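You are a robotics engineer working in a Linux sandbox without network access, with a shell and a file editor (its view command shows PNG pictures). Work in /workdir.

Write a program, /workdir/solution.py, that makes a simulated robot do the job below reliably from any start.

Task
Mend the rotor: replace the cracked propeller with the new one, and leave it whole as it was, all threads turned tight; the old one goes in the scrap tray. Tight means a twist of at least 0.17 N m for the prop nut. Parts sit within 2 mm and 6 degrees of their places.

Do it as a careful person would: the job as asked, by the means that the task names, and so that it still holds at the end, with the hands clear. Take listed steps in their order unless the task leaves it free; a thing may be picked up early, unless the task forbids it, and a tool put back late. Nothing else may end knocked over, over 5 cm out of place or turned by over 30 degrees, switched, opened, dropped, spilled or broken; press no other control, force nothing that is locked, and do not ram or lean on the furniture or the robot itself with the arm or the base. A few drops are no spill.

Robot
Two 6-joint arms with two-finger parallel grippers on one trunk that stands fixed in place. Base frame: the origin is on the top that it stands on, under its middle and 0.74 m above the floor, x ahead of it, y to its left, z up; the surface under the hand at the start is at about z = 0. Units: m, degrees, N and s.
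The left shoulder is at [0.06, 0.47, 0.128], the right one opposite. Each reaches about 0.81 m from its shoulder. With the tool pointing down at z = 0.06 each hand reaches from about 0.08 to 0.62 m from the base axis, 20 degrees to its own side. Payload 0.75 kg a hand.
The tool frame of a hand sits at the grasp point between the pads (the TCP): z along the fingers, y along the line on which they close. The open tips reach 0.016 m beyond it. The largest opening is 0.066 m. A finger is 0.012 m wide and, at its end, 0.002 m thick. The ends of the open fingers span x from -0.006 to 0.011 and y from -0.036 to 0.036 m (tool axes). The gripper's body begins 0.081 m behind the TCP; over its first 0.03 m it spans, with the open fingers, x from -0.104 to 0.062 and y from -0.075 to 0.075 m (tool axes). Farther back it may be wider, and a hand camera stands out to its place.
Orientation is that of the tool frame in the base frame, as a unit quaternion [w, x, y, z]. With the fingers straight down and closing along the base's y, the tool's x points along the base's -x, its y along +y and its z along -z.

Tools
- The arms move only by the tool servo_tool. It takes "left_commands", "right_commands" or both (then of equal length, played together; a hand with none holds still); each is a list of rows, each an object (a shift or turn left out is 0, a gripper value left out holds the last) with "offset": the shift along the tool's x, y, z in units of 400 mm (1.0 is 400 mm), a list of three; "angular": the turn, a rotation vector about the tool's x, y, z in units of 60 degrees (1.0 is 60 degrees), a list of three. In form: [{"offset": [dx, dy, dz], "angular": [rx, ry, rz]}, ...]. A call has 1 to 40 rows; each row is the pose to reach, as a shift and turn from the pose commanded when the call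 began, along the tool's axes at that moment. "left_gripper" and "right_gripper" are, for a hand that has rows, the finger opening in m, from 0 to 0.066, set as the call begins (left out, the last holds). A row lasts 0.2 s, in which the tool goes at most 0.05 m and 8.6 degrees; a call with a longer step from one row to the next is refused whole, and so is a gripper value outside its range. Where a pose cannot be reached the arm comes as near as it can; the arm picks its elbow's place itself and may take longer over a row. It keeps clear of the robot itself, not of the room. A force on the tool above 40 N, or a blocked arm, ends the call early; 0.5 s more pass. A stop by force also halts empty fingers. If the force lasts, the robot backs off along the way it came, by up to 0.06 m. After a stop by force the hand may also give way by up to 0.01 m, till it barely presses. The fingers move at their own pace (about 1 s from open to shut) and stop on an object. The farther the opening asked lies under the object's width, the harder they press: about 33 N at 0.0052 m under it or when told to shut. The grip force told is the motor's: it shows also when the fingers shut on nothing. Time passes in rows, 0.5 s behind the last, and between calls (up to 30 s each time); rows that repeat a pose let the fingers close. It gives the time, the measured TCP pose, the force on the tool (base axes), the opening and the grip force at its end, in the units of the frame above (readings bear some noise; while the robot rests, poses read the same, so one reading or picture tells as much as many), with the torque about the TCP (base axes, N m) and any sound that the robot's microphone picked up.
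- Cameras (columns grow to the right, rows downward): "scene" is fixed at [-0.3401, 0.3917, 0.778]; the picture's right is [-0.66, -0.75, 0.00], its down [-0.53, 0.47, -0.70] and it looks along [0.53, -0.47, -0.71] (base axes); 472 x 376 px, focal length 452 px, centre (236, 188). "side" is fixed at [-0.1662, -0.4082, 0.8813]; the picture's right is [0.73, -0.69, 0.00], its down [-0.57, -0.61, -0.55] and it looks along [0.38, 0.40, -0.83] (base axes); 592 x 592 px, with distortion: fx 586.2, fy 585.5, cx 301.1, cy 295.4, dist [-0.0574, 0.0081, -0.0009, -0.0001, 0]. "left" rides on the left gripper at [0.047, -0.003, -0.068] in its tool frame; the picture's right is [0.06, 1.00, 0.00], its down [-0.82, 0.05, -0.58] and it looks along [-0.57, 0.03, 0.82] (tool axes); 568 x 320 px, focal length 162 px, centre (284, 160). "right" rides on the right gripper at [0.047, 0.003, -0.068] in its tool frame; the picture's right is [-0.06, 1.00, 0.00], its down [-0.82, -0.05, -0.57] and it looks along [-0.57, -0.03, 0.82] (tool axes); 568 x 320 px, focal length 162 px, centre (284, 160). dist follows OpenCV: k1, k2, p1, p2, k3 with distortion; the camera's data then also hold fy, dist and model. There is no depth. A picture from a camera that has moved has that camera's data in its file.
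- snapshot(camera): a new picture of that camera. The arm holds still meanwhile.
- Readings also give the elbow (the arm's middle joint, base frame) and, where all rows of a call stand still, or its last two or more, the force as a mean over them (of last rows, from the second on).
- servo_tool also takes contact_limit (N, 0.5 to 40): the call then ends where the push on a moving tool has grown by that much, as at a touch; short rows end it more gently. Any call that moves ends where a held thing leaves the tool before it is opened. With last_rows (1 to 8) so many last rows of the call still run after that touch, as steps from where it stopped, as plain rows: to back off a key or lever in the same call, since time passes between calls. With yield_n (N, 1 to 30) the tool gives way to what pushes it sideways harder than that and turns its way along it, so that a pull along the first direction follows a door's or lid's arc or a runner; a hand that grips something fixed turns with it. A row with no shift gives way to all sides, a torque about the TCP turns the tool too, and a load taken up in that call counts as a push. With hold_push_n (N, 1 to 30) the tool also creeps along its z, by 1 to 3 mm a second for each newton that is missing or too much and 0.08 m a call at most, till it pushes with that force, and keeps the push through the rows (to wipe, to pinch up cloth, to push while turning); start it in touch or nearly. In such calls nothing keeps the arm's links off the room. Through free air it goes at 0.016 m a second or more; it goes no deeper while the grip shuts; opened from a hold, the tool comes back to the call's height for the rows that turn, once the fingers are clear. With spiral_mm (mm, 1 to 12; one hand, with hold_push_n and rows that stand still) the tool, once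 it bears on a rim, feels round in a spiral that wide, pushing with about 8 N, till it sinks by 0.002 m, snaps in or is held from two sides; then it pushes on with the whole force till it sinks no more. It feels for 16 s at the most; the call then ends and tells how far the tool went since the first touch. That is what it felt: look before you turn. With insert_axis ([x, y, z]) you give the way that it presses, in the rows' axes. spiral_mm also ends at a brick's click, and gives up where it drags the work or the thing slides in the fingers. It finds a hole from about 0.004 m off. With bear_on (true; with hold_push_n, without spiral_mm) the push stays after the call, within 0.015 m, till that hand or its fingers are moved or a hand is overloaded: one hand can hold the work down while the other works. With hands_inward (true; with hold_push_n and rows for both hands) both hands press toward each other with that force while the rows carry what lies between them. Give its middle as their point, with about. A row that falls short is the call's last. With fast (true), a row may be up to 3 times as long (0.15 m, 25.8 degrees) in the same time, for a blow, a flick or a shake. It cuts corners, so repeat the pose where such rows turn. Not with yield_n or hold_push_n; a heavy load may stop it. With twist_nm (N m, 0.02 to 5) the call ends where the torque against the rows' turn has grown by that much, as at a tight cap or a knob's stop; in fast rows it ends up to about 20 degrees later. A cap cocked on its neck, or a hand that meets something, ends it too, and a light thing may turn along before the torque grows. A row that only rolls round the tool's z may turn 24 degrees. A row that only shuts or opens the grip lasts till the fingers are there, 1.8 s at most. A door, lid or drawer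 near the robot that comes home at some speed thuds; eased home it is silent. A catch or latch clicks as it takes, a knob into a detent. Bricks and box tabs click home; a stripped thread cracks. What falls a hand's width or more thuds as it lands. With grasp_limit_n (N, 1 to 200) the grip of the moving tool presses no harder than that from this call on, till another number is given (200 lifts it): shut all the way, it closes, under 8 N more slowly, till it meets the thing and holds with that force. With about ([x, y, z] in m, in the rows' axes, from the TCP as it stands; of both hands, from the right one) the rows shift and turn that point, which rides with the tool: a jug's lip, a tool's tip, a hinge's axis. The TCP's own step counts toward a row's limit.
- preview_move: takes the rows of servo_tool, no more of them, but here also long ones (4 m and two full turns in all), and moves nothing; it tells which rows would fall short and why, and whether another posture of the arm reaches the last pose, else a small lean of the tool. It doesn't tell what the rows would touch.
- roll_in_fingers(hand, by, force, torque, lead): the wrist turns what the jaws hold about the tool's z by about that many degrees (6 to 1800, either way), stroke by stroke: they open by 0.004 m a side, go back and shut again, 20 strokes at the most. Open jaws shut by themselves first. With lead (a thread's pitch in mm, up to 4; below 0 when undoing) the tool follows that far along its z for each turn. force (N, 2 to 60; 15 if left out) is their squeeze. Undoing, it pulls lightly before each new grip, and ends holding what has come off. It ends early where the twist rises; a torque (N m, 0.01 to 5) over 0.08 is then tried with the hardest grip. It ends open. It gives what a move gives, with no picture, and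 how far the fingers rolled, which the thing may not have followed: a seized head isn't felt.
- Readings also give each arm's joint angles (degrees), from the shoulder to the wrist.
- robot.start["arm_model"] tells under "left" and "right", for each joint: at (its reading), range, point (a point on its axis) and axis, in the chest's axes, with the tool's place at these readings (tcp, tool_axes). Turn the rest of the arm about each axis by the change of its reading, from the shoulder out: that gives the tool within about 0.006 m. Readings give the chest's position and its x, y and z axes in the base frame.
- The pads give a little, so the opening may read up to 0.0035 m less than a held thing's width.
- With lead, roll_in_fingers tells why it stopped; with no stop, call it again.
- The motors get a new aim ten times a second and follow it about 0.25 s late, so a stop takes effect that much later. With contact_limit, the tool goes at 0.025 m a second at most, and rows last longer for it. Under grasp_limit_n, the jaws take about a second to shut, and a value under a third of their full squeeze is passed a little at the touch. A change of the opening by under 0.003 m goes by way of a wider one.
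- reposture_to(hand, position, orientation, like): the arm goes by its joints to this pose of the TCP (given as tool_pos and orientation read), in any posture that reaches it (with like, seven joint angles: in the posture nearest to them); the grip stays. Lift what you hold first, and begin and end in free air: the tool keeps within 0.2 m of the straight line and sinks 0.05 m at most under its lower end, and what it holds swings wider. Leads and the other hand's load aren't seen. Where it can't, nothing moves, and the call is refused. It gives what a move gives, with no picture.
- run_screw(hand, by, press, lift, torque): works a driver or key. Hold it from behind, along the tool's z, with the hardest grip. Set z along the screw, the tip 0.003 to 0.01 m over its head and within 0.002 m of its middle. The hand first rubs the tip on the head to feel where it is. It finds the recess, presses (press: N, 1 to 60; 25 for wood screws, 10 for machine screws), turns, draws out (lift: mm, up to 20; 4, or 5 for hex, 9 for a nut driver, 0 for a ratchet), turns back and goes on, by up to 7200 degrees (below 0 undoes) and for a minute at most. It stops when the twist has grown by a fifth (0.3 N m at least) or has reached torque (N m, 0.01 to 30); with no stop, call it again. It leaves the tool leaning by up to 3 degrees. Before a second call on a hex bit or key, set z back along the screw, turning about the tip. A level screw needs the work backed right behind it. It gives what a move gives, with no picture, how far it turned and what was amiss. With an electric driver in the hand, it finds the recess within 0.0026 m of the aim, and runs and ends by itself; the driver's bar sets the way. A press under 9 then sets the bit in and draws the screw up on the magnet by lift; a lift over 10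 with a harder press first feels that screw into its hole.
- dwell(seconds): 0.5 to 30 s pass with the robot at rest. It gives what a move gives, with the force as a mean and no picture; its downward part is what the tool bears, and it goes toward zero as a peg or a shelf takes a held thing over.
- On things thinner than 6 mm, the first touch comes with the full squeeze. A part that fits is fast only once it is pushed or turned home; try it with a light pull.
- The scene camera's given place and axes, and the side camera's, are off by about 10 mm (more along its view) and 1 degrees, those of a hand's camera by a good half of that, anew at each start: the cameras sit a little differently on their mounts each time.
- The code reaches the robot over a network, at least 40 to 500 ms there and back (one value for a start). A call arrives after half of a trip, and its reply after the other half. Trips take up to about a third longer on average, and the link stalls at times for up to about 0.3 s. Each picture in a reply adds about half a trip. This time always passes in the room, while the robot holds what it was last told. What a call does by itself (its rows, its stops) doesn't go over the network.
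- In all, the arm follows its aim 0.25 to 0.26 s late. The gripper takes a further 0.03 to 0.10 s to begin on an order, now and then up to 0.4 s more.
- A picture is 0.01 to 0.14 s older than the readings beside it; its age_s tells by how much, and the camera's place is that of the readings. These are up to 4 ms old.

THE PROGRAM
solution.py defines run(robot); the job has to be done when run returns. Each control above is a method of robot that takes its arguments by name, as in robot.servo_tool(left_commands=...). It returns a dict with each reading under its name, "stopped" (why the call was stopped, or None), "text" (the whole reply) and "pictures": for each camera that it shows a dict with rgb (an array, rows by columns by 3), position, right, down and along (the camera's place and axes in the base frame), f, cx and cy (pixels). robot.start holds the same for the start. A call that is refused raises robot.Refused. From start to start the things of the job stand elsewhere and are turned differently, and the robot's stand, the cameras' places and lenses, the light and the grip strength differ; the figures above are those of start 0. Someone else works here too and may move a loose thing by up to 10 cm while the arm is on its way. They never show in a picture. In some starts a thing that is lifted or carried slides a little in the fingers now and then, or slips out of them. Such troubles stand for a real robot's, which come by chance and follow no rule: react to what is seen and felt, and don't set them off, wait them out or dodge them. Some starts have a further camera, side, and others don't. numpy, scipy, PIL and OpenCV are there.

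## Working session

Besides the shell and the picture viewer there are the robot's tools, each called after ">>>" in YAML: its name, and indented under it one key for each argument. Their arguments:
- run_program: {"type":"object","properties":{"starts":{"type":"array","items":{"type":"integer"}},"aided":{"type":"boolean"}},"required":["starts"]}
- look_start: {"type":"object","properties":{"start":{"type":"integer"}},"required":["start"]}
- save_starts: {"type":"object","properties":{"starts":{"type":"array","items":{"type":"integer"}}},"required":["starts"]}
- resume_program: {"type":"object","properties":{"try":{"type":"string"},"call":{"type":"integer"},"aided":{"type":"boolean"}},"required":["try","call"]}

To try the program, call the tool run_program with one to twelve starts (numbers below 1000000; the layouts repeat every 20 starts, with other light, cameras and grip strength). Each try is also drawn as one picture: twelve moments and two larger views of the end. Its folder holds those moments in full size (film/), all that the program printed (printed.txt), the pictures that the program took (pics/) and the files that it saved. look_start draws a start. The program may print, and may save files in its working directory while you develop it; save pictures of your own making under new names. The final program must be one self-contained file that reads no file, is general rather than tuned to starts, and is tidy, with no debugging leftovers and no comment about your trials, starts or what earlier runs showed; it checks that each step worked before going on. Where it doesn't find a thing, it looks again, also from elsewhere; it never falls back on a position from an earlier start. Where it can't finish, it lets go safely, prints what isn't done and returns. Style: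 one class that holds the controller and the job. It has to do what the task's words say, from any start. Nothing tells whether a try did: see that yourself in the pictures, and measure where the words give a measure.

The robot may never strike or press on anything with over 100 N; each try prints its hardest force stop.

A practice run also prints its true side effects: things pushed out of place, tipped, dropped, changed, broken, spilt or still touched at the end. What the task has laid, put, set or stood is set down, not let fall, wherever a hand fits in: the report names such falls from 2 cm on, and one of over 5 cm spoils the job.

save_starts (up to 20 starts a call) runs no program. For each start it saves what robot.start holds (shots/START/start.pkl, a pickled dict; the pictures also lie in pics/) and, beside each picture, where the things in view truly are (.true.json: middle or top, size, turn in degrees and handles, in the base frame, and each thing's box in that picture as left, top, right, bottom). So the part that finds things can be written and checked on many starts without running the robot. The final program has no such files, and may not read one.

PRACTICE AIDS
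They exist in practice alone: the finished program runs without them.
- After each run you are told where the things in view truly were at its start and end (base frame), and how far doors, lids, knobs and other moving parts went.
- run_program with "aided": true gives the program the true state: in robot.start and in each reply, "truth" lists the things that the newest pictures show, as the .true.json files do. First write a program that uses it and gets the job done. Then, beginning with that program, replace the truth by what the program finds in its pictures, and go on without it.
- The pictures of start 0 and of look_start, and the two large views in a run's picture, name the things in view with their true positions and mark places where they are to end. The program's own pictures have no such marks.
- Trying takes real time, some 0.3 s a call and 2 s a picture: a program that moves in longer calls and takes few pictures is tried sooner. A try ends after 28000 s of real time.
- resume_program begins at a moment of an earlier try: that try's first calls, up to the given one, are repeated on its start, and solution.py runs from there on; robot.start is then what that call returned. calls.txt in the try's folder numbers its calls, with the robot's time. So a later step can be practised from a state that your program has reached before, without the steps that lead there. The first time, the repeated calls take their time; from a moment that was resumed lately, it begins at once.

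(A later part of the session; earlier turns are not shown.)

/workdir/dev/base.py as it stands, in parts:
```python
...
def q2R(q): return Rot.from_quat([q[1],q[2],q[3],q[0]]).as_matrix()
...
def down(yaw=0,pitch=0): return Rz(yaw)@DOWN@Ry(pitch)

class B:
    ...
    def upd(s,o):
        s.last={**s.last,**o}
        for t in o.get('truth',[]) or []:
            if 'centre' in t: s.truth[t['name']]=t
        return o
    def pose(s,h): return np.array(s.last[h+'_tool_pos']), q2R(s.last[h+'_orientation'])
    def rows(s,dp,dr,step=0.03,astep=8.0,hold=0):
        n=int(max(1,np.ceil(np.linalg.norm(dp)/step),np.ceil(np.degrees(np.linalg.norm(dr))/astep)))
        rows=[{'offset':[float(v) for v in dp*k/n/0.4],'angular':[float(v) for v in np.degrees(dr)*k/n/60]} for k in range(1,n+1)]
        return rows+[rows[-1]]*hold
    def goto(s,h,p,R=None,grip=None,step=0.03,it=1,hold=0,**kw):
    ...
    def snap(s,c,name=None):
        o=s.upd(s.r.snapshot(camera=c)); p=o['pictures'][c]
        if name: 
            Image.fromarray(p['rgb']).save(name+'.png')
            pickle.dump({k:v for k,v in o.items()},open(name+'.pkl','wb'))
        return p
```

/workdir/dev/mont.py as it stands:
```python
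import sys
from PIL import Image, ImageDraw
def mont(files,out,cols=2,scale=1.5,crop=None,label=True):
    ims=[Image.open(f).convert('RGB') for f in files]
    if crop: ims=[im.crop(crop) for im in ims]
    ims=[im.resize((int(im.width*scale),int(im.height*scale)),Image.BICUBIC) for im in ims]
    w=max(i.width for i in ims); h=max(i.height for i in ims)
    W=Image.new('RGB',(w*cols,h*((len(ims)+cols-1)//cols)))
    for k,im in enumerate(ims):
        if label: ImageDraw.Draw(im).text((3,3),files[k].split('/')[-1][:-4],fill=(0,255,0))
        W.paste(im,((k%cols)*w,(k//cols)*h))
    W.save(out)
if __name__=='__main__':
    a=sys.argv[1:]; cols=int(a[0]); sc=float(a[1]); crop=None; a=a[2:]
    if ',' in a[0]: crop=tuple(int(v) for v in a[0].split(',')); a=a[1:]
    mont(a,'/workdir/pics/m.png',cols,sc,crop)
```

View /workdir/pics/m.png

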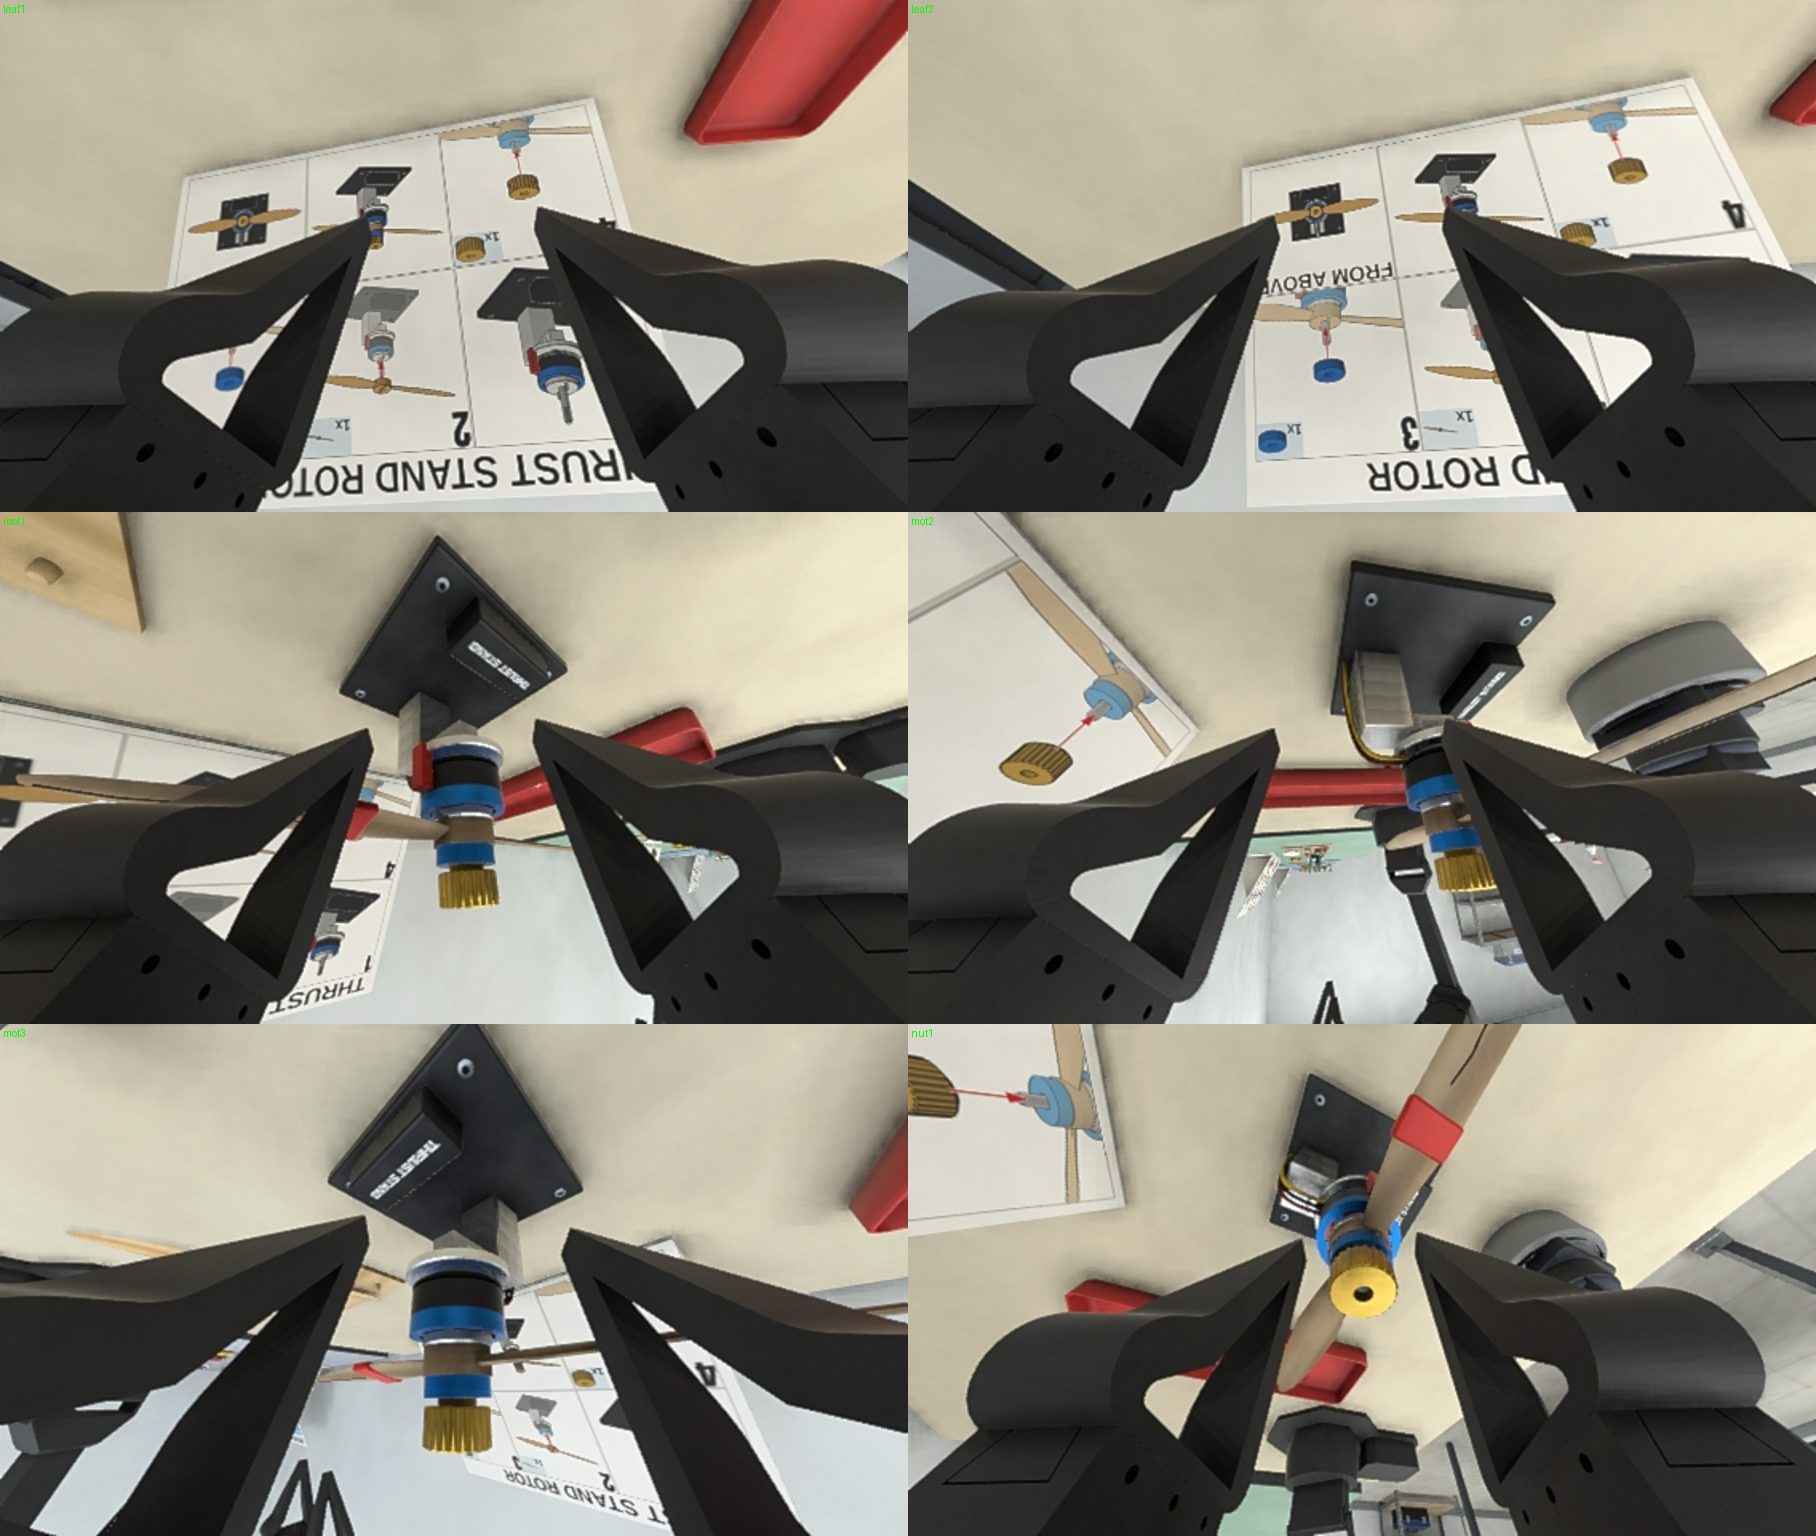

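```bash
cd /workdir; cat dev/base.py > solution.py; cat >> solution.py <<'EOF'
def brief(o,h='right'):
    return ' | '.join(l for l in o['text'].split('\n') if not l.startswith(('left' if h=='right' else 'right','chest',h+'_elbow')))
def tr(b):
    print('   ',[(k[:9],t['centre'],t['yaw'],t['tilt']) for k,t in b.truth.items() if 'prop' in k and 'new' not in k])
def run(robot):
    b=B(robot)
    n=np.array(b.truth['prop nut']['centre'])
    b.goto('left',[0.25,0.33,0.3],down(0),it=1)
    b.goto('right',n+[0,0,0.06],down(0),it=2)
    b.goto('right',n+[0,0,0.012],down(0),it=3)
    b.snap('right','nut0')
    for i in range(5):
        o=b.upd(robot.roll_in_fingers(hand='right',by=-360,lead=-1.25,force=40)); print(brief(o))
        b.snap('right','nut%d'%(i+1)); tr(b)
        if o['right_opening']<0.033: break
EOF
```

```text
(no output)
```

>>> run_program:
  starts: [0]
  aided: true

```text
start 0: the program ran to its end; ended at 55 s after 9 calls; force stops 0; side effects: rotor nut is still touched; picture: runs/004_start0/film.png
truly, at the start (base frame, m): new propeller middle [0.142, -0.246, 0.007], turned -161.0 degrees; prop washer middle [0.2, 0.01, 0.13], turned -90.0 degrees; prop nut middle [0.2, 0.01, 0.144], turned -90.0 degrees; cracked propeller middle [0.2, 0.01, 0.119], turned -90.0 degrees; scrap tray top [0.255, 0.26, 0.004], turned -90.0 degrees; leaflet middle [0.494, -0.093, 0.133], turned -84.0 degrees; scrap tray middle [0.255, 0.26, 0.014], turned -90.0 degrees; peg board middle [0.23, -0.23, 0.008], turned -90.0 degrees
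truly, at the end (base frame, m): new propeller middle [0.142, -0.246, 0.007], turned -161.0 degrees; prop washer middle [0.2, 0.01, 0.13], turned -90.0 degrees; prop nut middle [0.2, 0.01, 0.145], turned 118.0 degrees; cracked propeller middle [0.2, 0.01, 0.119], turned -90.0 degrees; scrap tray top [0.255, 0.26, 0.004], turned -90.0 degrees; peg board middle [0.23, -0.23, 0.008], turned -90.0 degrees; scrap tray middle [0.255, 0.26, 0.014], turned -90.0 degrees; leaflet middle [0.494, -0.093, 0.133], turned -84.0 degrees
goto left [0.25 0.33 0.3 ] err mm [ 1.9 -0.6  2.7] deg [-0.2  0.2  0.1] None F [5.0, -4.4, 4.2] t 2.0 []
goto right [0.2   0.01  0.204] err mm [ 3.2 -3.9  0.8] deg [-0.3 -0.1  0. ] None F [-4.0, -11.6, -4.2] t 4.0 []
goto right [0.2   0.01  0.204] err mm [-1.1  2.   0.3] deg [ 0.3 -0.2  0. ] None F [-2.4, -11.1, -3.3] t 4.9 []
goto right [0.2   0.01  0.156] err mm [-0.7  2.7 -6.1] deg [-0.6  0.2 -0.1] None F [1.8, 7.7, 2.7] t 6.0 []
goto right [0.2   0.01  0.156] err mm [-0.3  0.7 -9.2] deg [-0.9  0.3  0. ] None F [3.0, 13.1, 1.9] t 7.0 []
goto right [0.2   0.01  0.156] err mm [-0.2 -0.2  0. ] deg [ 0.1 -0.1  0. ] None F [3.0, 12.8, 3.3] t 7.9 []
t: 55.0 | right_tool_pos: [0.1972, 0.0157, 0.1566] | right_orientation: [-0.002, 0.908, 0.419, 0.006] | right_wrist_force: [-0.1, -1.8, 0.1] | right_torque: [0.04, 0.02, -0.01] | right_opening: 0.0276 | right_gripper_force: 32.7 | right_joint angles: [74.4, 30.2, 0.0, 60.0, -0.4, 89.2, -155.2] | fingers rolled: -224.0 | strokes: 6 | stopped: the arm has no room for the strokes
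    [('prop wash', [0.2, 0.01, 0.13], -90.0, 0), ('prop nut', [0.2, 0.01, 0.145], 118.0, 0), ('cracked p', [0.2, 0.01, 0.119], -90.0, 0)]
```

```bash
cd /workdir/runs/004_start0; cat printed.txt; python3 ../../dev/mont.py 3 2.5 184,60,384,220 nut?.png
```

```text
goto left [0.25 0.33 0.3 ] err mm [ 1.9 -0.6  2.7] deg [-0.2  0.2  0.1] None F [5.0, -4.4, 4.2] t 2.0 []
goto right [0.2   0.01  0.204] err mm [ 3.2 -3.9  0.8] deg [-0.3 -0.1  0. ] None F [-4.0, -11.6, -4.2] t 4.0 []
goto right [0.2   0.01  0.204] err mm [-1.1  2.   0.3] deg [ 0.3 -0.2  0. ] None F [-2.4, -11.1, -3.3] t 4.9 []
goto right [0.2   0.01  0.156] err mm [-0.7  2.7 -6.1] deg [-0.6  0.2 -0.1] None F [1.8, 7.7, 2.7] t 6.0 []
goto right [0.2   0.01  0.156] err mm [-0.3  0.7 -9.2] deg [-0.9  0.3  0. ] None F [3.0, 13.1, 1.9] t 7.0 []
goto right [0.2   0.01  0.156] err mm [-0.2 -0.2  0. ] deg [ 0.1 -0.1  0. ] None F [3.0, 12.8, 3.3] t 7.9 []
t: 55.0 | right_tool_pos: [0.1972, 0.0157, 0.1566] | right_orientation: [-0.002, 0.908, 0.419, 0.006] | right_wrist_force: [-0.1, -1.8, 0.1] | right_torque: [0.04, 0.02, -0.01] | right_opening: 0.0276 | right_gripper_force: 32.7 | right_joint angles: [74.4, 30.2, 0.0, 60.0, -0.4, 89.2, -155.2] | fingers rolled: -224.0 | strokes: 6 | stopped: the arm has no room for the strokes
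    [('prop wash', [0.2, 0.01, 0.13], -90.0, 0), ('prop nut', [0.2, 0.01, 0.145], 118.0, 0), ('cracked p', [0.2, 0.01, 0.119], -90.0, 0)]
```

View /workdir/pics/m.png

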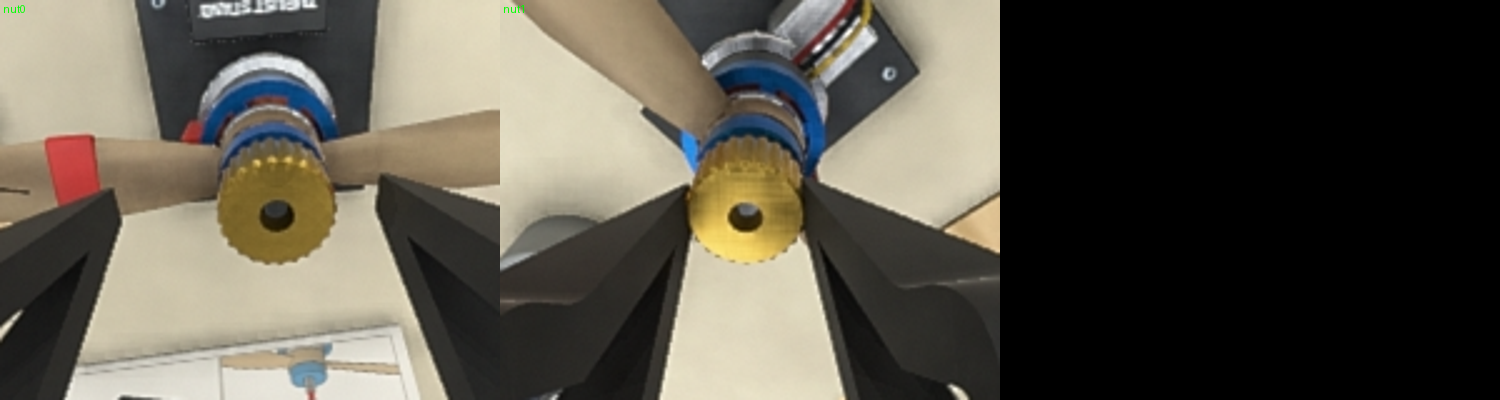

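```bash
cd /workdir; python3 -c "
from PIL import Image
import pickle, numpy as np, sys
sys.path.insert(0,'dev')
from base import *
W=Image.new('RGB',(600*3,270*4))
for i in range(6):
  s=pickle.load(open(f'/workdir/shots/{i}/start.pkl','rb'))
  for k,h in enumerate(['left','right']):
    p=s['pictures'][h]; R=q2R(s[h+'_orientation']); 
    print(i,h,np.round(R.T@(p['position']-s[h+'_tool_pos'])*1000,1),np.round(R.T@p['right'],3),np.round(R.T@p['along'],3),s[h+'_opening'])
    im=(255*(p['rgb']/255.)**0.6).astype(np.uint8)
    W.paste(Image.fromarray(im).crop((184,100,384,190)).resize((600,270),Image.BICUBIC),((i%3)*600,(i//3+2*k)*270))
W.save('pics/m.png')
"
```

```text
0 left [ 47.7  -2.5 -68.7] [ 0.062  0.998 -0.002] [-0.573  0.037  0.819] 0.066
0 right [ 46.    2.1 -68. ] [-0.057  0.998 -0.001] [-0.574 -0.032  0.818] 0.0657
1 left [ 47.3  -3.  -68.7] [0.061 0.998 0.   ] [-0.573  0.035  0.818] 0.0656
1 right [ 46.1   3.9 -68.1] [-0.059  0.998  0.001] [-0.574 -0.035  0.818] 0.0659
2 left [ 47.3  -2.9 -68.8] [ 0.06   0.998 -0.003] [-0.574  0.037  0.818] 0.0662
2 right [ 46.    3.5 -68.2] [-0.06   0.998 -0.   ] [-0.574 -0.034  0.818] 0.0661
3 left [ 47.5  -2.9 -68.7] [ 0.061  0.998 -0.   ] [-0.575  0.035  0.817] 0.066
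3 right [ 45.9   2.8 -68. ] [-0.06   0.998 -0.001] [-0.575 -0.034  0.818] 0.0662
4 left [ 47.2  -3.  -68.6] [ 0.059  0.998 -0.   ] [-0.576  0.034  0.817] 0.066
4 right [ 46.8   3.6 -67.9] [-0.06   0.998 -0.001] [-0.575 -0.034  0.817] 0.0659
5 left [ 47.1  -2.4 -68.5] [0.059 0.998 0.001] [-0.574  0.034  0.818] 0.066
5 right [ 47.6   2.4 -68. ] [-0.06   0.998  0.003] [-0.575 -0.037  0.817] 0.0657
```

View /workdir/pics/m.png

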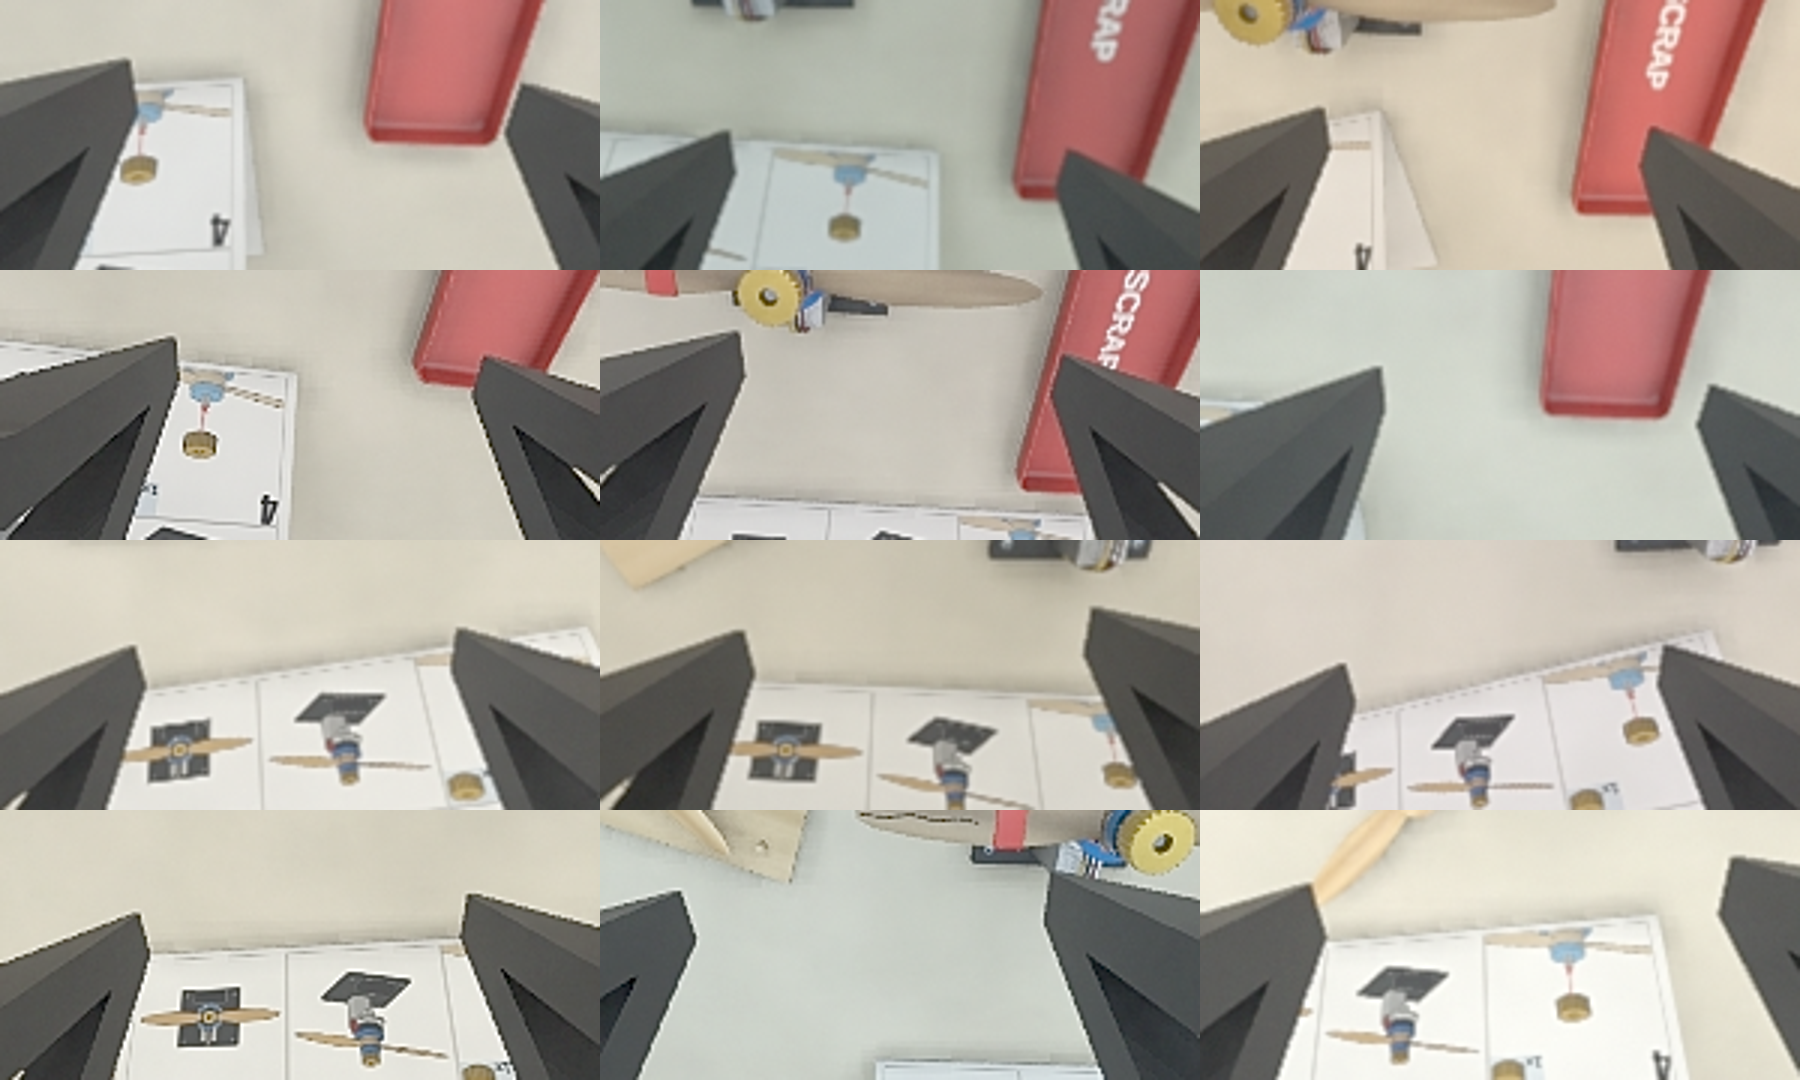

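```bash
cd /workdir; cat dev/base.py > solution.py; cat >> solution.py <<'EOF'
def run(robot):
    b=B(robot)
    log=[]
    for h in ['right','left']:
        pc,Rc=b.pose(h)
        sg=1 if h=='left' else -1
        def to(p,R,step=0.03,hold=0):
            nonlocal pc,Rc
            dp=Rc.T@(np.array(p)-pc); dr=Rot.from_matrix(Rc.T@R).as_rotvec()
            o=b.upd(robot.servo_tool(**{h+'_commands':b.rows(dp,dr,step,hold=hold)}))
            pc,Rc=np.array(p,float),R
            log.append((h,pc.copy(),Rc.copy(),{k:v for k,v in o.items() if k!='pictures'}))
        if h=='right':
            b.upd(robot.servo_tool(left_commands=b.rows(np.array([0,0.15,0]),np.zeros(3))))
        else:
            pc=np.array(robot.start['left_tool_pos'])+q2R(robot.start['left_orientation'])@[0,0.15,0]; Rc=q2R(robot.start['left_orientation'])
        for c in ([0.22,0.0,0.21],[0.25,sg*0.13,0.08]):
            c=np.array(c); to([c[0],c[1],0.23],down(0)); to(c,down(0))
            for ax in range(3):
                e=np.eye(3)[ax]
                for d in [3,6,9,12,15,12,9,6,3,0,-3,-6,-9,-12,-15,-12,-9,-6,-3,0]:
                    to(c+e*d/1000,down(0))
            for R in (Rx,Ry,Rz):
                for d in [1,2,3,2,1,0,-1,-2,-3,-2,-1,0]:
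                    to(c,R(d)@down(0))
            to([c[0],c[1],0.23],down(0))
        to([0.25,sg*0.3,0.25],down(0))
    pickle.dump((robot.start['arm_model'],log),open('log.pkl','wb'))
EOF
```

```text
(no output)
```

>>> run_program:
  starts: [11,14]

```text
start 11: the program ran to its end; ended at 332 s after 399 calls; force stops 2, the hardest at 62 N; side effects: none; picture: runs/005_start11/film.png
truly, at the start (base frame, m): new propeller middle [0.148, -0.304, 0.007], turned 148.0 degrees; prop washer middle [0.25, 0.01, 0.13], turned -90.0 degrees; prop nut middle [0.25, 0.01, 0.144], turned -90.0 degrees; cracked propeller middle [0.25, 0.01, 0.119], turned -90.0 degrees; scrap tray top [0.305, 0.26, 0.004], turned -90.0 degrees; peg board middle [0.28, -0.23, 0.008], turned -90.0 degrees; leaflet middle [0.514, -0.09, 0.133], turned -101.0 degrees; scrap tray middle [0.305, 0.26, 0.014], turned -90.0 degrees
truly, at the end (base frame, m): new propeller middle [0.148, -0.304, 0.007], turned 148.0 degrees; prop washer middle [0.25, 0.01, 0.13], turned -90.0 degrees; prop nut middle [0.25, 0.01, 0.144], turned -89.0 degrees; cracked propeller middle [0.25, 0.01, 0.119], turned -91.0 degrees; scrap tray top [0.305, 0.26, 0.004], turned -90.0 degrees; peg board middle [0.28, -0.23, 0.008], turned -90.0 degrees; scrap tray middle [0.305, 0.26, 0.014], turned -90.0 degrees; leaflet middle [0.514, -0.09, 0.133], turned -101.0 degrees

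start 14: the program ran to its end; ended at 352 s after 399 calls; force stops 2, the hardest at 57 N; side effects: none; picture: runs/005_start14/film.png
truly, at the start (base frame, m): new propeller middle [0.323, -0.377, 0.007], turned -4.0 degrees; prop washer middle [0.25, 0.01, 0.13], turned -90.0 degrees; prop nut middle [0.25, 0.01, 0.144], turned -90.0 degrees; cracked propeller middle [0.25, 0.01, 0.119], turned -90.0 degrees; scrap tray top [0.305, 0.26, 0.004], turned -90.0 degrees; peg board middle [0.28, -0.23, 0.008], turned -90.0 degrees; scrap tray middle [0.305, 0.26, 0.014], turned -90.0 degrees; leaflet middle [0.607, -0.018, 0.133], turned -88.0 degrees
truly, at the end (base frame, m): new propeller middle [0.323, -0.377, 0.007], turned -4.0 degrees; prop washer middle [0.25, 0.01, 0.13], turned -91.0 degrees; prop nut middle [0.25, 0.01, 0.144], turned -89.0 degrees; cracked propeller middle [0.25, 0.01, 0.119], turned -91.0 degrees; scrap tray top [0.305, 0.26, 0.004], turned -90.0 degrees; scrap tray middle [0.305, 0.26, 0.014], turned -90.0 degrees; peg board middle [0.28, -0.23, 0.008], turned -90.0 degrees
```

```bash
cd /workdir; cat > dev/kin.py <<'EOF'
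import numpy as np
from scipy.spatial.transform import Rotation as Rot
J=[0,1,3,4,5,6]
class Kin:
    def __init__(s,m,chest=np.array([0,0,0.128])):
        s.q0=np.radians(np.array(m['at'])[J]); s.ax=np.array(m['axis'])[J]; s.ax/=np.linalg.norm(s.ax,axis=1)[:,None]
        s.pt=np.array(m['point'])[J]+chest; s.p0=np.array(m['tcp'])+chest
        s.R0=Rot.from_matrix(np.array(m['tool_axes']).T).as_matrix(); s.rng=np.radians(np.array(m['range'])[J])
    def fk(s,q):
        R=np.eye(3); t=np.zeros(3); A=[];P=[]
        for a,p,d in zip(s.ax,s.pt,q-s.q0):
            A.append(R@a); P.append(R@p+t)
            Rj=Rot.from_rotvec(a*d).as_matrix()
            t=t+R@(p-Rj@p); R=R@Rj
        p=R@s.p0+t; A=np.array(A); P=np.array(P)
        Jm=np.vstack([np.cross(A,p-P).T,A.T])
        return p,R@s.R0,Jm,P
    def ik(s,p,R,q):
        q=q.copy()
        for i in range(50):
            p1,R1,Jm,_=s.fk(q); e=np.r_[p-p1,Rot.from_matrix(R@R1.T).as_rotvec()]
            if np.abs(e).max()<1e-7: break
            q+=np.linalg.solve(Jm.T@Jm+1e-6*np.eye(6),Jm.T@e)
        return q
EOF
cat > dev/a1.py <<'EOF'
import sys,pickle; sys.path.insert(0,'/workdir/dev')
from base import *; from kin import *
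np.set_printoptions(precision=2,suppress=True,linewidth=200)
am,log=pickle.load(open(sys.argv[1],'rb'))
for i,(h,pc,Rc,o) in enumerate(log):
    if o['stopped']: print(i,h,o['stopped'])
for i,(h,pc,Rc,o) in enumerate(log[:98]):
    K=Kin(am[h]); qr=np.radians(np.array(o[h+'_joint angles'])[J])
    p=np.array(o[h+'_tool_pos']); R=q2R(o[h+'_orientation'])
    qm=K.ik(p,R,qr); qc=K.ik(pc,Rc,qr); Jm=K.fk(qm)[2]
    tau=Jm.T@np.r_[o[h+'_wrist_force'],o[h+'_torque']]
    if i<22 or 40<i<75 or i>85: print(i,(pc-log[1][1])*1000,(p-log[1][1])*1000,'c-m',np.degrees(qc-qm),'tau',tau, 'm-r',np.degrees(np.abs(qm-qr).max()).round(2))
EOF
python3 dev/a1.py runs/005_start11/log.pkl
```

```text
100 right stopped in row 6 (right hand): the force on the tool passed its limit at 62 N (the readings are from after the stop); the commanded pose is now the measured one
299 left stopped in row 6 (left hand): the force on the tool passed its limit at 53 N (the readings are from after the stop); the commanded pose is now the measured one
0 [ 0.  0. 20.] [ 0.1 -1.3 19.9] c-m [-0.12  0.16 -0.29  0.45 -0.08  0.34] tau [-0.46  1.27  3.29 -0.14  2.67  0.  ] m-r 0.14
1 [0. 0. 0.] [ 1.3  2.3 -4.2] c-m [-0.11 -1.41  1.57  0.41 -0.99  0.2 ] tau [-0.11 -1.5  -2.55  0.   -1.63 -0.  ] m-r 0.12
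2 [3. 0. 0.] [ 1.8  2.1 -4.8] c-m [-0.37 -1.09  0.9   0.41 -0.65 -0.07] tau [ 0.11  0.3   0.2   0.08 -0.02 -0.  ] m-r 0.07
3 [6. 0. 0.] [ 4.3  1.1 -5. ] c-m [-0.41 -0.86  0.47  0.45 -0.55 -0.09] tau [-0.43  2.12  3.07 -0.12  1.76  0.  ] m-r 0.1
4 [9. 0. 0.] [ 6.7  0.5 -3.3] c-m [-0.46 -0.44  0.11  0.49 -0.34 -0.14] tau [ 0.09  1.54  3.24  0.12  2.28 -0.03] m-r 0.05
5 [12.  0.  0.] [ 9.7  0.6 -0.2] c-m [-0.45 -0.14  0.2   0.45 -0.26 -0.13] tau [0.32 1.77 3.64 0.2  2.59 0.03] m-r 0.08
6 [15.  0.  0.] [12.5  0.3  0.8] c-m [-0.46 -0.09  0.3   0.45 -0.42 -0.14] tau [0.13 1.71 3.83 0.09 2.88 0.02] m-r 0.11
7 [12.  0.  0.] [12.6  0.3  0.9] c-m [-0.12 -0.42  0.89  0.45 -0.67  0.19] tau [-0.36 -0.37  0.16 -0.13  0.41  0.01] m-r 0.16
8 [9. 0. 0.] [10.1  1.1  0. ] c-m [-0.12 -0.76  1.3   0.49 -0.85  0.32] tau [-0.32 -1.85 -2.42 -0.1  -1.31 -0.  ] m-r 0.18
9 [6. 0. 0.] [ 7.   1.5 -2.9] c-m [-0.13 -0.97  1.08  0.45 -0.68  0.3 ] tau [-0.07 -1.43 -2.62 -0.04 -1.75 -0.03] m-r 0.06
10 [3. 0. 0.] [ 4.4  1.5 -5.4] c-m [-0.08 -1.25  1.07  0.46 -0.75  0.34] tau [-0.26 -1.44 -2.91 -0.08 -2.02 -0.04] m-r 0.1
11 [0. 0. 0.] [ 1.8  1.7 -7.3] c-m [-0.03 -1.51  1.13  0.42 -0.81  0.38] tau [-0.41 -1.   -2.84 -0.12 -2.21 -0.03] m-r 0.08
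12 [-3.  0.  0.] [-1.1  2.2 -8.6] c-m [-0.05 -1.7   1.2   0.45 -0.8   0.37] tau [-0.45 -1.34 -3.14 -0.17 -2.28 -0.04] m-r 0.06
13 [-6.  0.  0.] [ -4.1   2.2 -12.2] c-m [-0.06 -2.02  1.02  0.47 -0.78  0.36] tau [-0.08 -1.33 -3.42 -0.   -2.57 -0.02] m-r 0.06
14 [-9.  0.  0.] [ -7.3   2.9 -14.6] c-m [-0.08 -2.34  1.1   0.42 -0.79  0.33] tau [-0.19 -0.84 -3.62 -0.07 -3.05 -0.03] m-r 0.19
15 [-12.   0.   0.] [-10.8   3.6 -14. ] c-m [-0.15 -2.51  1.49  0.41 -1.02  0.25] tau [-0.39 -1.44 -3.9  -0.14 -2.99 -0.01] m-r 0.25
16 [-15.   0.   0.] [-13.4   3.2 -14.1] c-m [-0.13 -2.39  1.26  0.51 -0.87  0.29] tau [ 0.02 -0.98 -3.62 -0.   -2.92 -0.05] m-r 0.21
17 [-12.   0.   0.] [-12.9   3.  -14.2] c-m [-0.39 -2.02  0.62  0.47 -0.49 -0.09] tau [ 0.07 -0.06 -1.79  0.04 -1.73 -0.  ] m-r 0.07
18 [-9.  0.  0.] [-10.5   2.1 -14. ] c-m [-0.43 -1.72  0.17  0.48 -0.33 -0.13] tau [ 0.06  1.32  0.84  0.1  -0.03  0.01] m-r 0.05
19 [-6.  0.  0.] [ -7.5   1.5 -11.2] c-m [-0.39 -1.45  0.25  0.42 -0.47 -0.09] tau [0.5  2.16 2.48 0.24 1.09 0.03] m-r 0.07
20 [-3.  0.  0.] [ -4.4   0.9 -10.4] c-m [-0.39 -1.18 -0.04  0.51 -0.3  -0.08] tau [0.27 2.13 2.41 0.16 1.05 0.02] m-r 0.07
21 [0. 0. 0.] [-2.1  1.1 -7.9] c-m [-0.43 -0.94  0.05  0.41 -0.3  -0.13] tau [-0.14  1.84  2.78 -0.03  1.62  0.02] m-r 0.11
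41 [0. 0. 0.] [ 1.5 -2.   1.3] c-m [ 0.03  0.28 -0.21  0.52 -0.13  0.35] tau [-0.09  1.65  3.65 -0.08  2.58 -0.01] m-r 0.14
42 [0. 0. 3.] [ 1.1 -1.7  4.5] c-m [-0.02  0.22 -0.08  0.52 -0.21  0.3 ] tau [-0.02  1.99  3.86 -0.02  2.64 -0.02] m-r 0.13
43 [0. 0. 6.] [ 1.1 -1.6  6.4] c-m [-0.01  0.37 -0.54  0.48  0.22  0.31] tau [-0.25  1.94  3.81 -0.14  2.61  0.01] m-r 0.09
44 [0. 0. 9.] [ 0.8 -1.7  9.8] c-m [-0.04  0.41 -0.53  0.48  0.16  0.29] tau [-0.21  2.04  3.94 -0.11  2.71 -0.01] m-r 0.25
45 [ 0.  0. 12.] [ 0.9 -1.4 13.3] c-m [-0.04  0.28 -0.22  0.48 -0.02  0.3 ] tau [ 0.31  1.78  3.63  0.12  2.62 -0.01] m-r 0.12
46 [ 0.  0. 15.] [ 0.8 -1.  15.7] c-m [-0.06  0.21 -0.22  0.48  0.05  0.28] tau [-0.79  1.83  3.88 -0.34  2.87  0.02] m-r 0.07
47 [ 0.  0. 12.] [ 1.  -0.  15.7] c-m [-0.04  0.03  0.67  0.37 -0.34  0.28] tau [ 0.05 -1.66 -1.83 -0.02 -0.82 -0.01] m-r 0.07
48 [0. 0. 9.] [ 1.3  0.3 11.5] c-m [-0.   -0.27  0.94  0.33 -0.56  0.3 ] tau [-0.15 -1.82 -1.86 -0.1  -0.72 -0.02] m-r 0.12
49 [0. 0. 6.] [1.1 0.7 6.8] c-m [-0.11 -0.43  0.89  0.52 -0.52  0.34] tau [ 0.1  -1.46 -1.97  0.04 -1.05 -0.  ] m-r 0.1
50 [0. 0. 3.] [1.1 0.8 1.4] c-m [-0.1  -0.58  0.67  0.48 -0.41  0.33] tau [-0.38 -1.54 -2.39 -0.18 -1.45  0.05] m-r 0.13
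51 [0. 0. 0.] [ 1.4  1.1 -1.5] c-m [-0.08 -0.69  0.88  0.48 -0.5   0.35] tau [-0.09 -1.17 -2.13 -0.09 -1.38 -0.02] m-r 0.11
52 [ 0.  0. -3.] [ 1.6  1.8 -4.7] c-m [-0.08 -0.89  1.17  0.48 -0.6   0.34] tau [-0.52 -1.53 -2.31 -0.27 -1.32  0.01] m-r 0.1
53 [ 0.  0. -6.] [  1.4   1.5 -10. ] c-m [-0.08 -0.94  0.8   0.44 -0.44  0.33] tau [-0.34 -1.47 -2.64 -0.17 -1.65  0.03] m-r 0.09
54 [ 0.  0. -9.] [  1.5   2.2 -11.7] c-m [-0.06 -0.97  1.11  0.37 -0.5   0.33] tau [ 0.08 -1.93 -2.68  0.03 -1.44 -0.03] m-r 0.18
55 [  0.   0. -12.] [  1.4   2.1 -16.3] c-m [-0.12 -1.2   1.17  0.48 -0.66  0.29] tau [-0.41 -1.52 -2.88 -0.21 -1.85 -0.02] m-r 0.16
56 [  0.   0. -15.] [  1.3   1.7 -20.9] c-m [-0.08 -1.17  0.82  0.41 -0.48  0.31] tau [ 0.22 -0.79 -2.59  0.05 -1.99 -0.02] m-r 0.09
57 [  0.   0. -12.] [  1.1   1.3 -20.9] c-m [-0.12 -1.16  0.22  0.48 -0.11  0.17] tau [ 0.18  0.32 -0.01  0.03 -0.3  -0.02] m-r 0.11
58 [ 0.  0. -9.] [  0.7   0.4 -18.7] c-m [-0.12 -1.09 -0.05  0.45 -0.16  0.28] tau [-0.44  1.75  2.44 -0.17  1.27 -0.01] m-r 0.2
59 [ 0.  0. -6.] [  0.6   0.2 -14.3] c-m [-0.11 -0.96 -0.    0.41 -0.23  0.3 ] tau [-0.44  2.24  2.79 -0.18  1.37 -0.01] m-r 0.12
60 [ 0.  0. -3.] [  0.4  -0.1 -11. ] c-m [-0.12 -0.85 -0.12  0.41 -0.22  0.29] tau [-0.26  1.64  2.47 -0.13  1.39 -0.04] m-r 0.21
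61 [0. 0. 0.] [ 0.4  0.2 -6.9] c-m [-0.14 -0.71 -0.14  0.45 -0.09  0.28] tau [0.25 1.87 2.72 0.1  1.51 0.03] m-r 0.21
62 [0. 0. 0.] [ 0.8  2.6 -9.4] c-m [-0.27 -1.56  0.8   0.66 -0.44  0.17] tau [ 0.11 -1.37 -3.46  0.   -2.54 -0.  ] m-r 0.09
63 [0. 0. 0.] [  0.    3.  -14.9] c-m [-0.3  -1.88  0.28  0.47 -0.11  0.11] tau [-0.26 -1.46 -3.96 -0.14 -2.94  0.03] m-r 0.12
64 [0. 0. 0.] [  0.3   3.3 -14. ] c-m [-0.31 -2.19  0.96  0.54 -0.67 -0.02] tau [ 0.43 -1.38 -3.91  0.15 -2.9  -0.  ] m-r 0.09
65 [0. 0. 0.] [ -0.3   1.1 -11.3] c-m [-0.19 -1.31  0.01  0.29 -0.24  0.08] tau [-0.27  2.18  2.36 -0.04  0.93  0.04] m-r 0.12
66 [0. 0. 0.] [ 0.6 -0.9 -4.6] c-m [-0.05 -0.3  -0.39  0.36 -0.01  0.24] tau [-0.1   1.85  3.08  0.01  1.87 -0.03] m-r 0.08
67 [0. 0. 0.] [ 0.3 -1.5 -0.4] c-m [-0.03  0.62 -1.12  0.29  0.72  0.25] tau [ 0.22  1.93  3.64  0.13  2.39 -0.02] m-r 0.05
68 [0. 0. 0.] [ 0.2 -1.3  1.1] c-m [-0.04  0.23 -0.17  0.27 -0.12  0.36] tau [-0.42  1.81  3.68 -0.1   2.61 -0.02] m-r 0.13
69 [0. 0. 0.] [-0.2 -1.8  1.2] c-m [-0.02  0.73 -1.    0.16  0.5  -0.11] tau [-0.58  1.75  3.85 -0.18  2.82 -0.04] m-r 0.08
70 [0. 0. 0.] [ 0.4 -1.7  1.6] c-m [-0.05  0.68 -0.85  0.4   0.45 -0.08] tau [-0.28  2.41  3.81 -0.05  2.43 -0.01] m-r 0.04
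71 [0. 0. 0.] [ 0.3  1.5 -0.5] c-m [-0.09 -0.59  0.92  0.17 -0.45 -0.05] tau [-0.03 -1.64 -2.42 -0.08 -1.45 -0.04] m-r 0.12
72 [0. 0. 0.] [  0.2   2.6 -10.2] c-m [-0.29 -1.59  0.71  0.56 -0.41 -0.19] tau [ 0.08 -1.51 -3.47 -0.05 -2.57  0.02] m-r 0.11
73 [0. 0. 0.] [  0.3   3.6 -15. ] c-m [-0.25 -2.19  0.78  0.37 -0.4  -0.19] tau [ 0.46 -1.27 -3.77  0.12 -2.99  0.02] m-r 0.08
74 [0. 0. 0.] [ -0.3   3.6 -14.3] c-m [-0.49 -1.75  0.19  0.82  0.15 -0.34] tau [ 0.22 -0.13 -1.77  0.04 -1.84  0.02] m-r 0.03
86 [0. 0. 0.] [-0.1  0.4 -7.6] c-m [-0.31 -0.72 -0.26  0.71  0.02 -0.05] tau [0.5  0.61 0.77 0.16 0.42 0.  ] m-r 0.11
87 [0. 0. 0.] [-0.2  0.5 -7.5] c-m [-0.28 -0.78 -0.15  0.61 -0.08 -0.23] tau [-0.11  0.81  0.69 -0.1   0.26  0.06] m-r 0.08
88 [0. 0. 0.] [-0.4  0.6 -7.3] c-m [-0.27 -0.83 -0.02  0.51 -0.19 -0.32] tau [0.37 0.65 0.39 0.08 0.03 0.01] m-r 0.14
89 [0. 0. 0.] [-0.3  0.7 -7.1] c-m [-0.24 -0.77 -0.08  0.46 -0.08  0.35] tau [-0.24  1.51  1.2  -0.2   0.32 -0.02] m-r 0.03
90 [0. 0. 0.] [ 0.3  0.9 -7.2] c-m [-0.17 -0.77 -0.1   0.42  0.04  0.39] tau [-0.58 -0.22 -0.67 -0.29 -0.46 -0.01] m-r 0.05
91 [0. 0. 0.] [ 0.6  0.4 -7. ] c-m [-0.17 -0.75 -0.1   0.56 -0.05  0.15] tau [-0.42  2.24  3.05 -0.1   1.64 -0.02] m-r 0.12
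92 [0. 0. 0.] [ 0.5  0.7 -6.8] c-m [-0.19 -0.83  0.08  0.55 -0.15  0.33] tau [ 0.24 -0.2  -0.54  0.03 -0.31 -0.01] m-r 0.13
93 [0. 0. 0.] [ 0.7  1.2 -6.8] c-m [-0.2  -0.74 -0.08  0.58  0.16  0.18] tau [ 0.    0.59  0.43  0.03 -0.01 -0.02] m-r 0.08
94 [0. 0. 0.] [ 0.1 -0.2 -5.1] c-m [-0.21 -0.75  0.27  0.57 -0.54  0.14] tau [-0.26  0.85  1.13 -0.17  0.68  0.01] m-r 0.1
95 [0. 0. 0.] [ 0.8  0.7 -5. ] c-m [-0.12 -0.73  0.26  0.47 -0.22 -0.45] tau [-0.17  0.13  0.67 -0.08  0.58  0.02] m-r 0.11
96 [0. 0. 0.] [ 0.7  1.5 -5.5] c-m [-0.14 -0.69  0.1   0.4   0.12 -0.33] tau [-0.06 -0.08 -0.26 -0.09 -0.27  0.  ] m-r 0.13
97 [0. 0. 0.] [ 0.1  0.2 -5. ] c-m [-0.19 -0.89  0.52  0.48 -0.68 -0.22] tau [0.15 0.18 0.14 0.03 0.08 0.01] m-r 0.28
```

```bash
cd /workdir; python3 -c "import matplotlib; print(matplotlib.__version__)"; cat > dev/a2.py <<'EOF'
import sys,pickle; sys.path.insert(0,'/workdir/dev')
from base import *; from kin import *
import cv2
am,log=pickle.load(open(sys.argv[1],'rb'))
QC=[];QM=[]
for i,(h,pc,Rc,o) in enumerate(log[:98]):
    K=Kin(am[h]); qr=np.radians(np.array(o[h+'_joint angles'])[J])
    qc=K.ik(pc,Rc,qr); QC.append(np.degrees(qc)); QM.append(np.degrees(qr))
QC=np.array(QC);QM=np.array(QM)
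im=np.full((6*170,1200,3),255,np.uint8)
for j in range(6):
    m=QC[1,j]
    for g in range(-4,5): cv2.line(im,(0,j*170+85-g*18),(1200,j*170+85-g*18),(225,225,225),1)
    for Q,c in ((QC,(255,0,0)),(QM,(0,0,255))):
        P=np.c_[np.arange(len(Q))*12+10,j*170+85-(Q[:,j]-m)*18].astype(np.int32)
        cv2.polylines(im,[P],False,c,1,cv2.LINE_AA)
cv2.imwrite('pics/m.png',im)
EOF
python3 dev/a2.py runs/005_start11/log.pkl
```

```text
Traceback (most recent call last):
  File "<string>", line 1, in <module>
    import matplotlib; print(matplotlib.__version__)
    ^^^^^^^^^^^^^^^^^
ModuleNotFoundError: No module named 'matplotlib'
```

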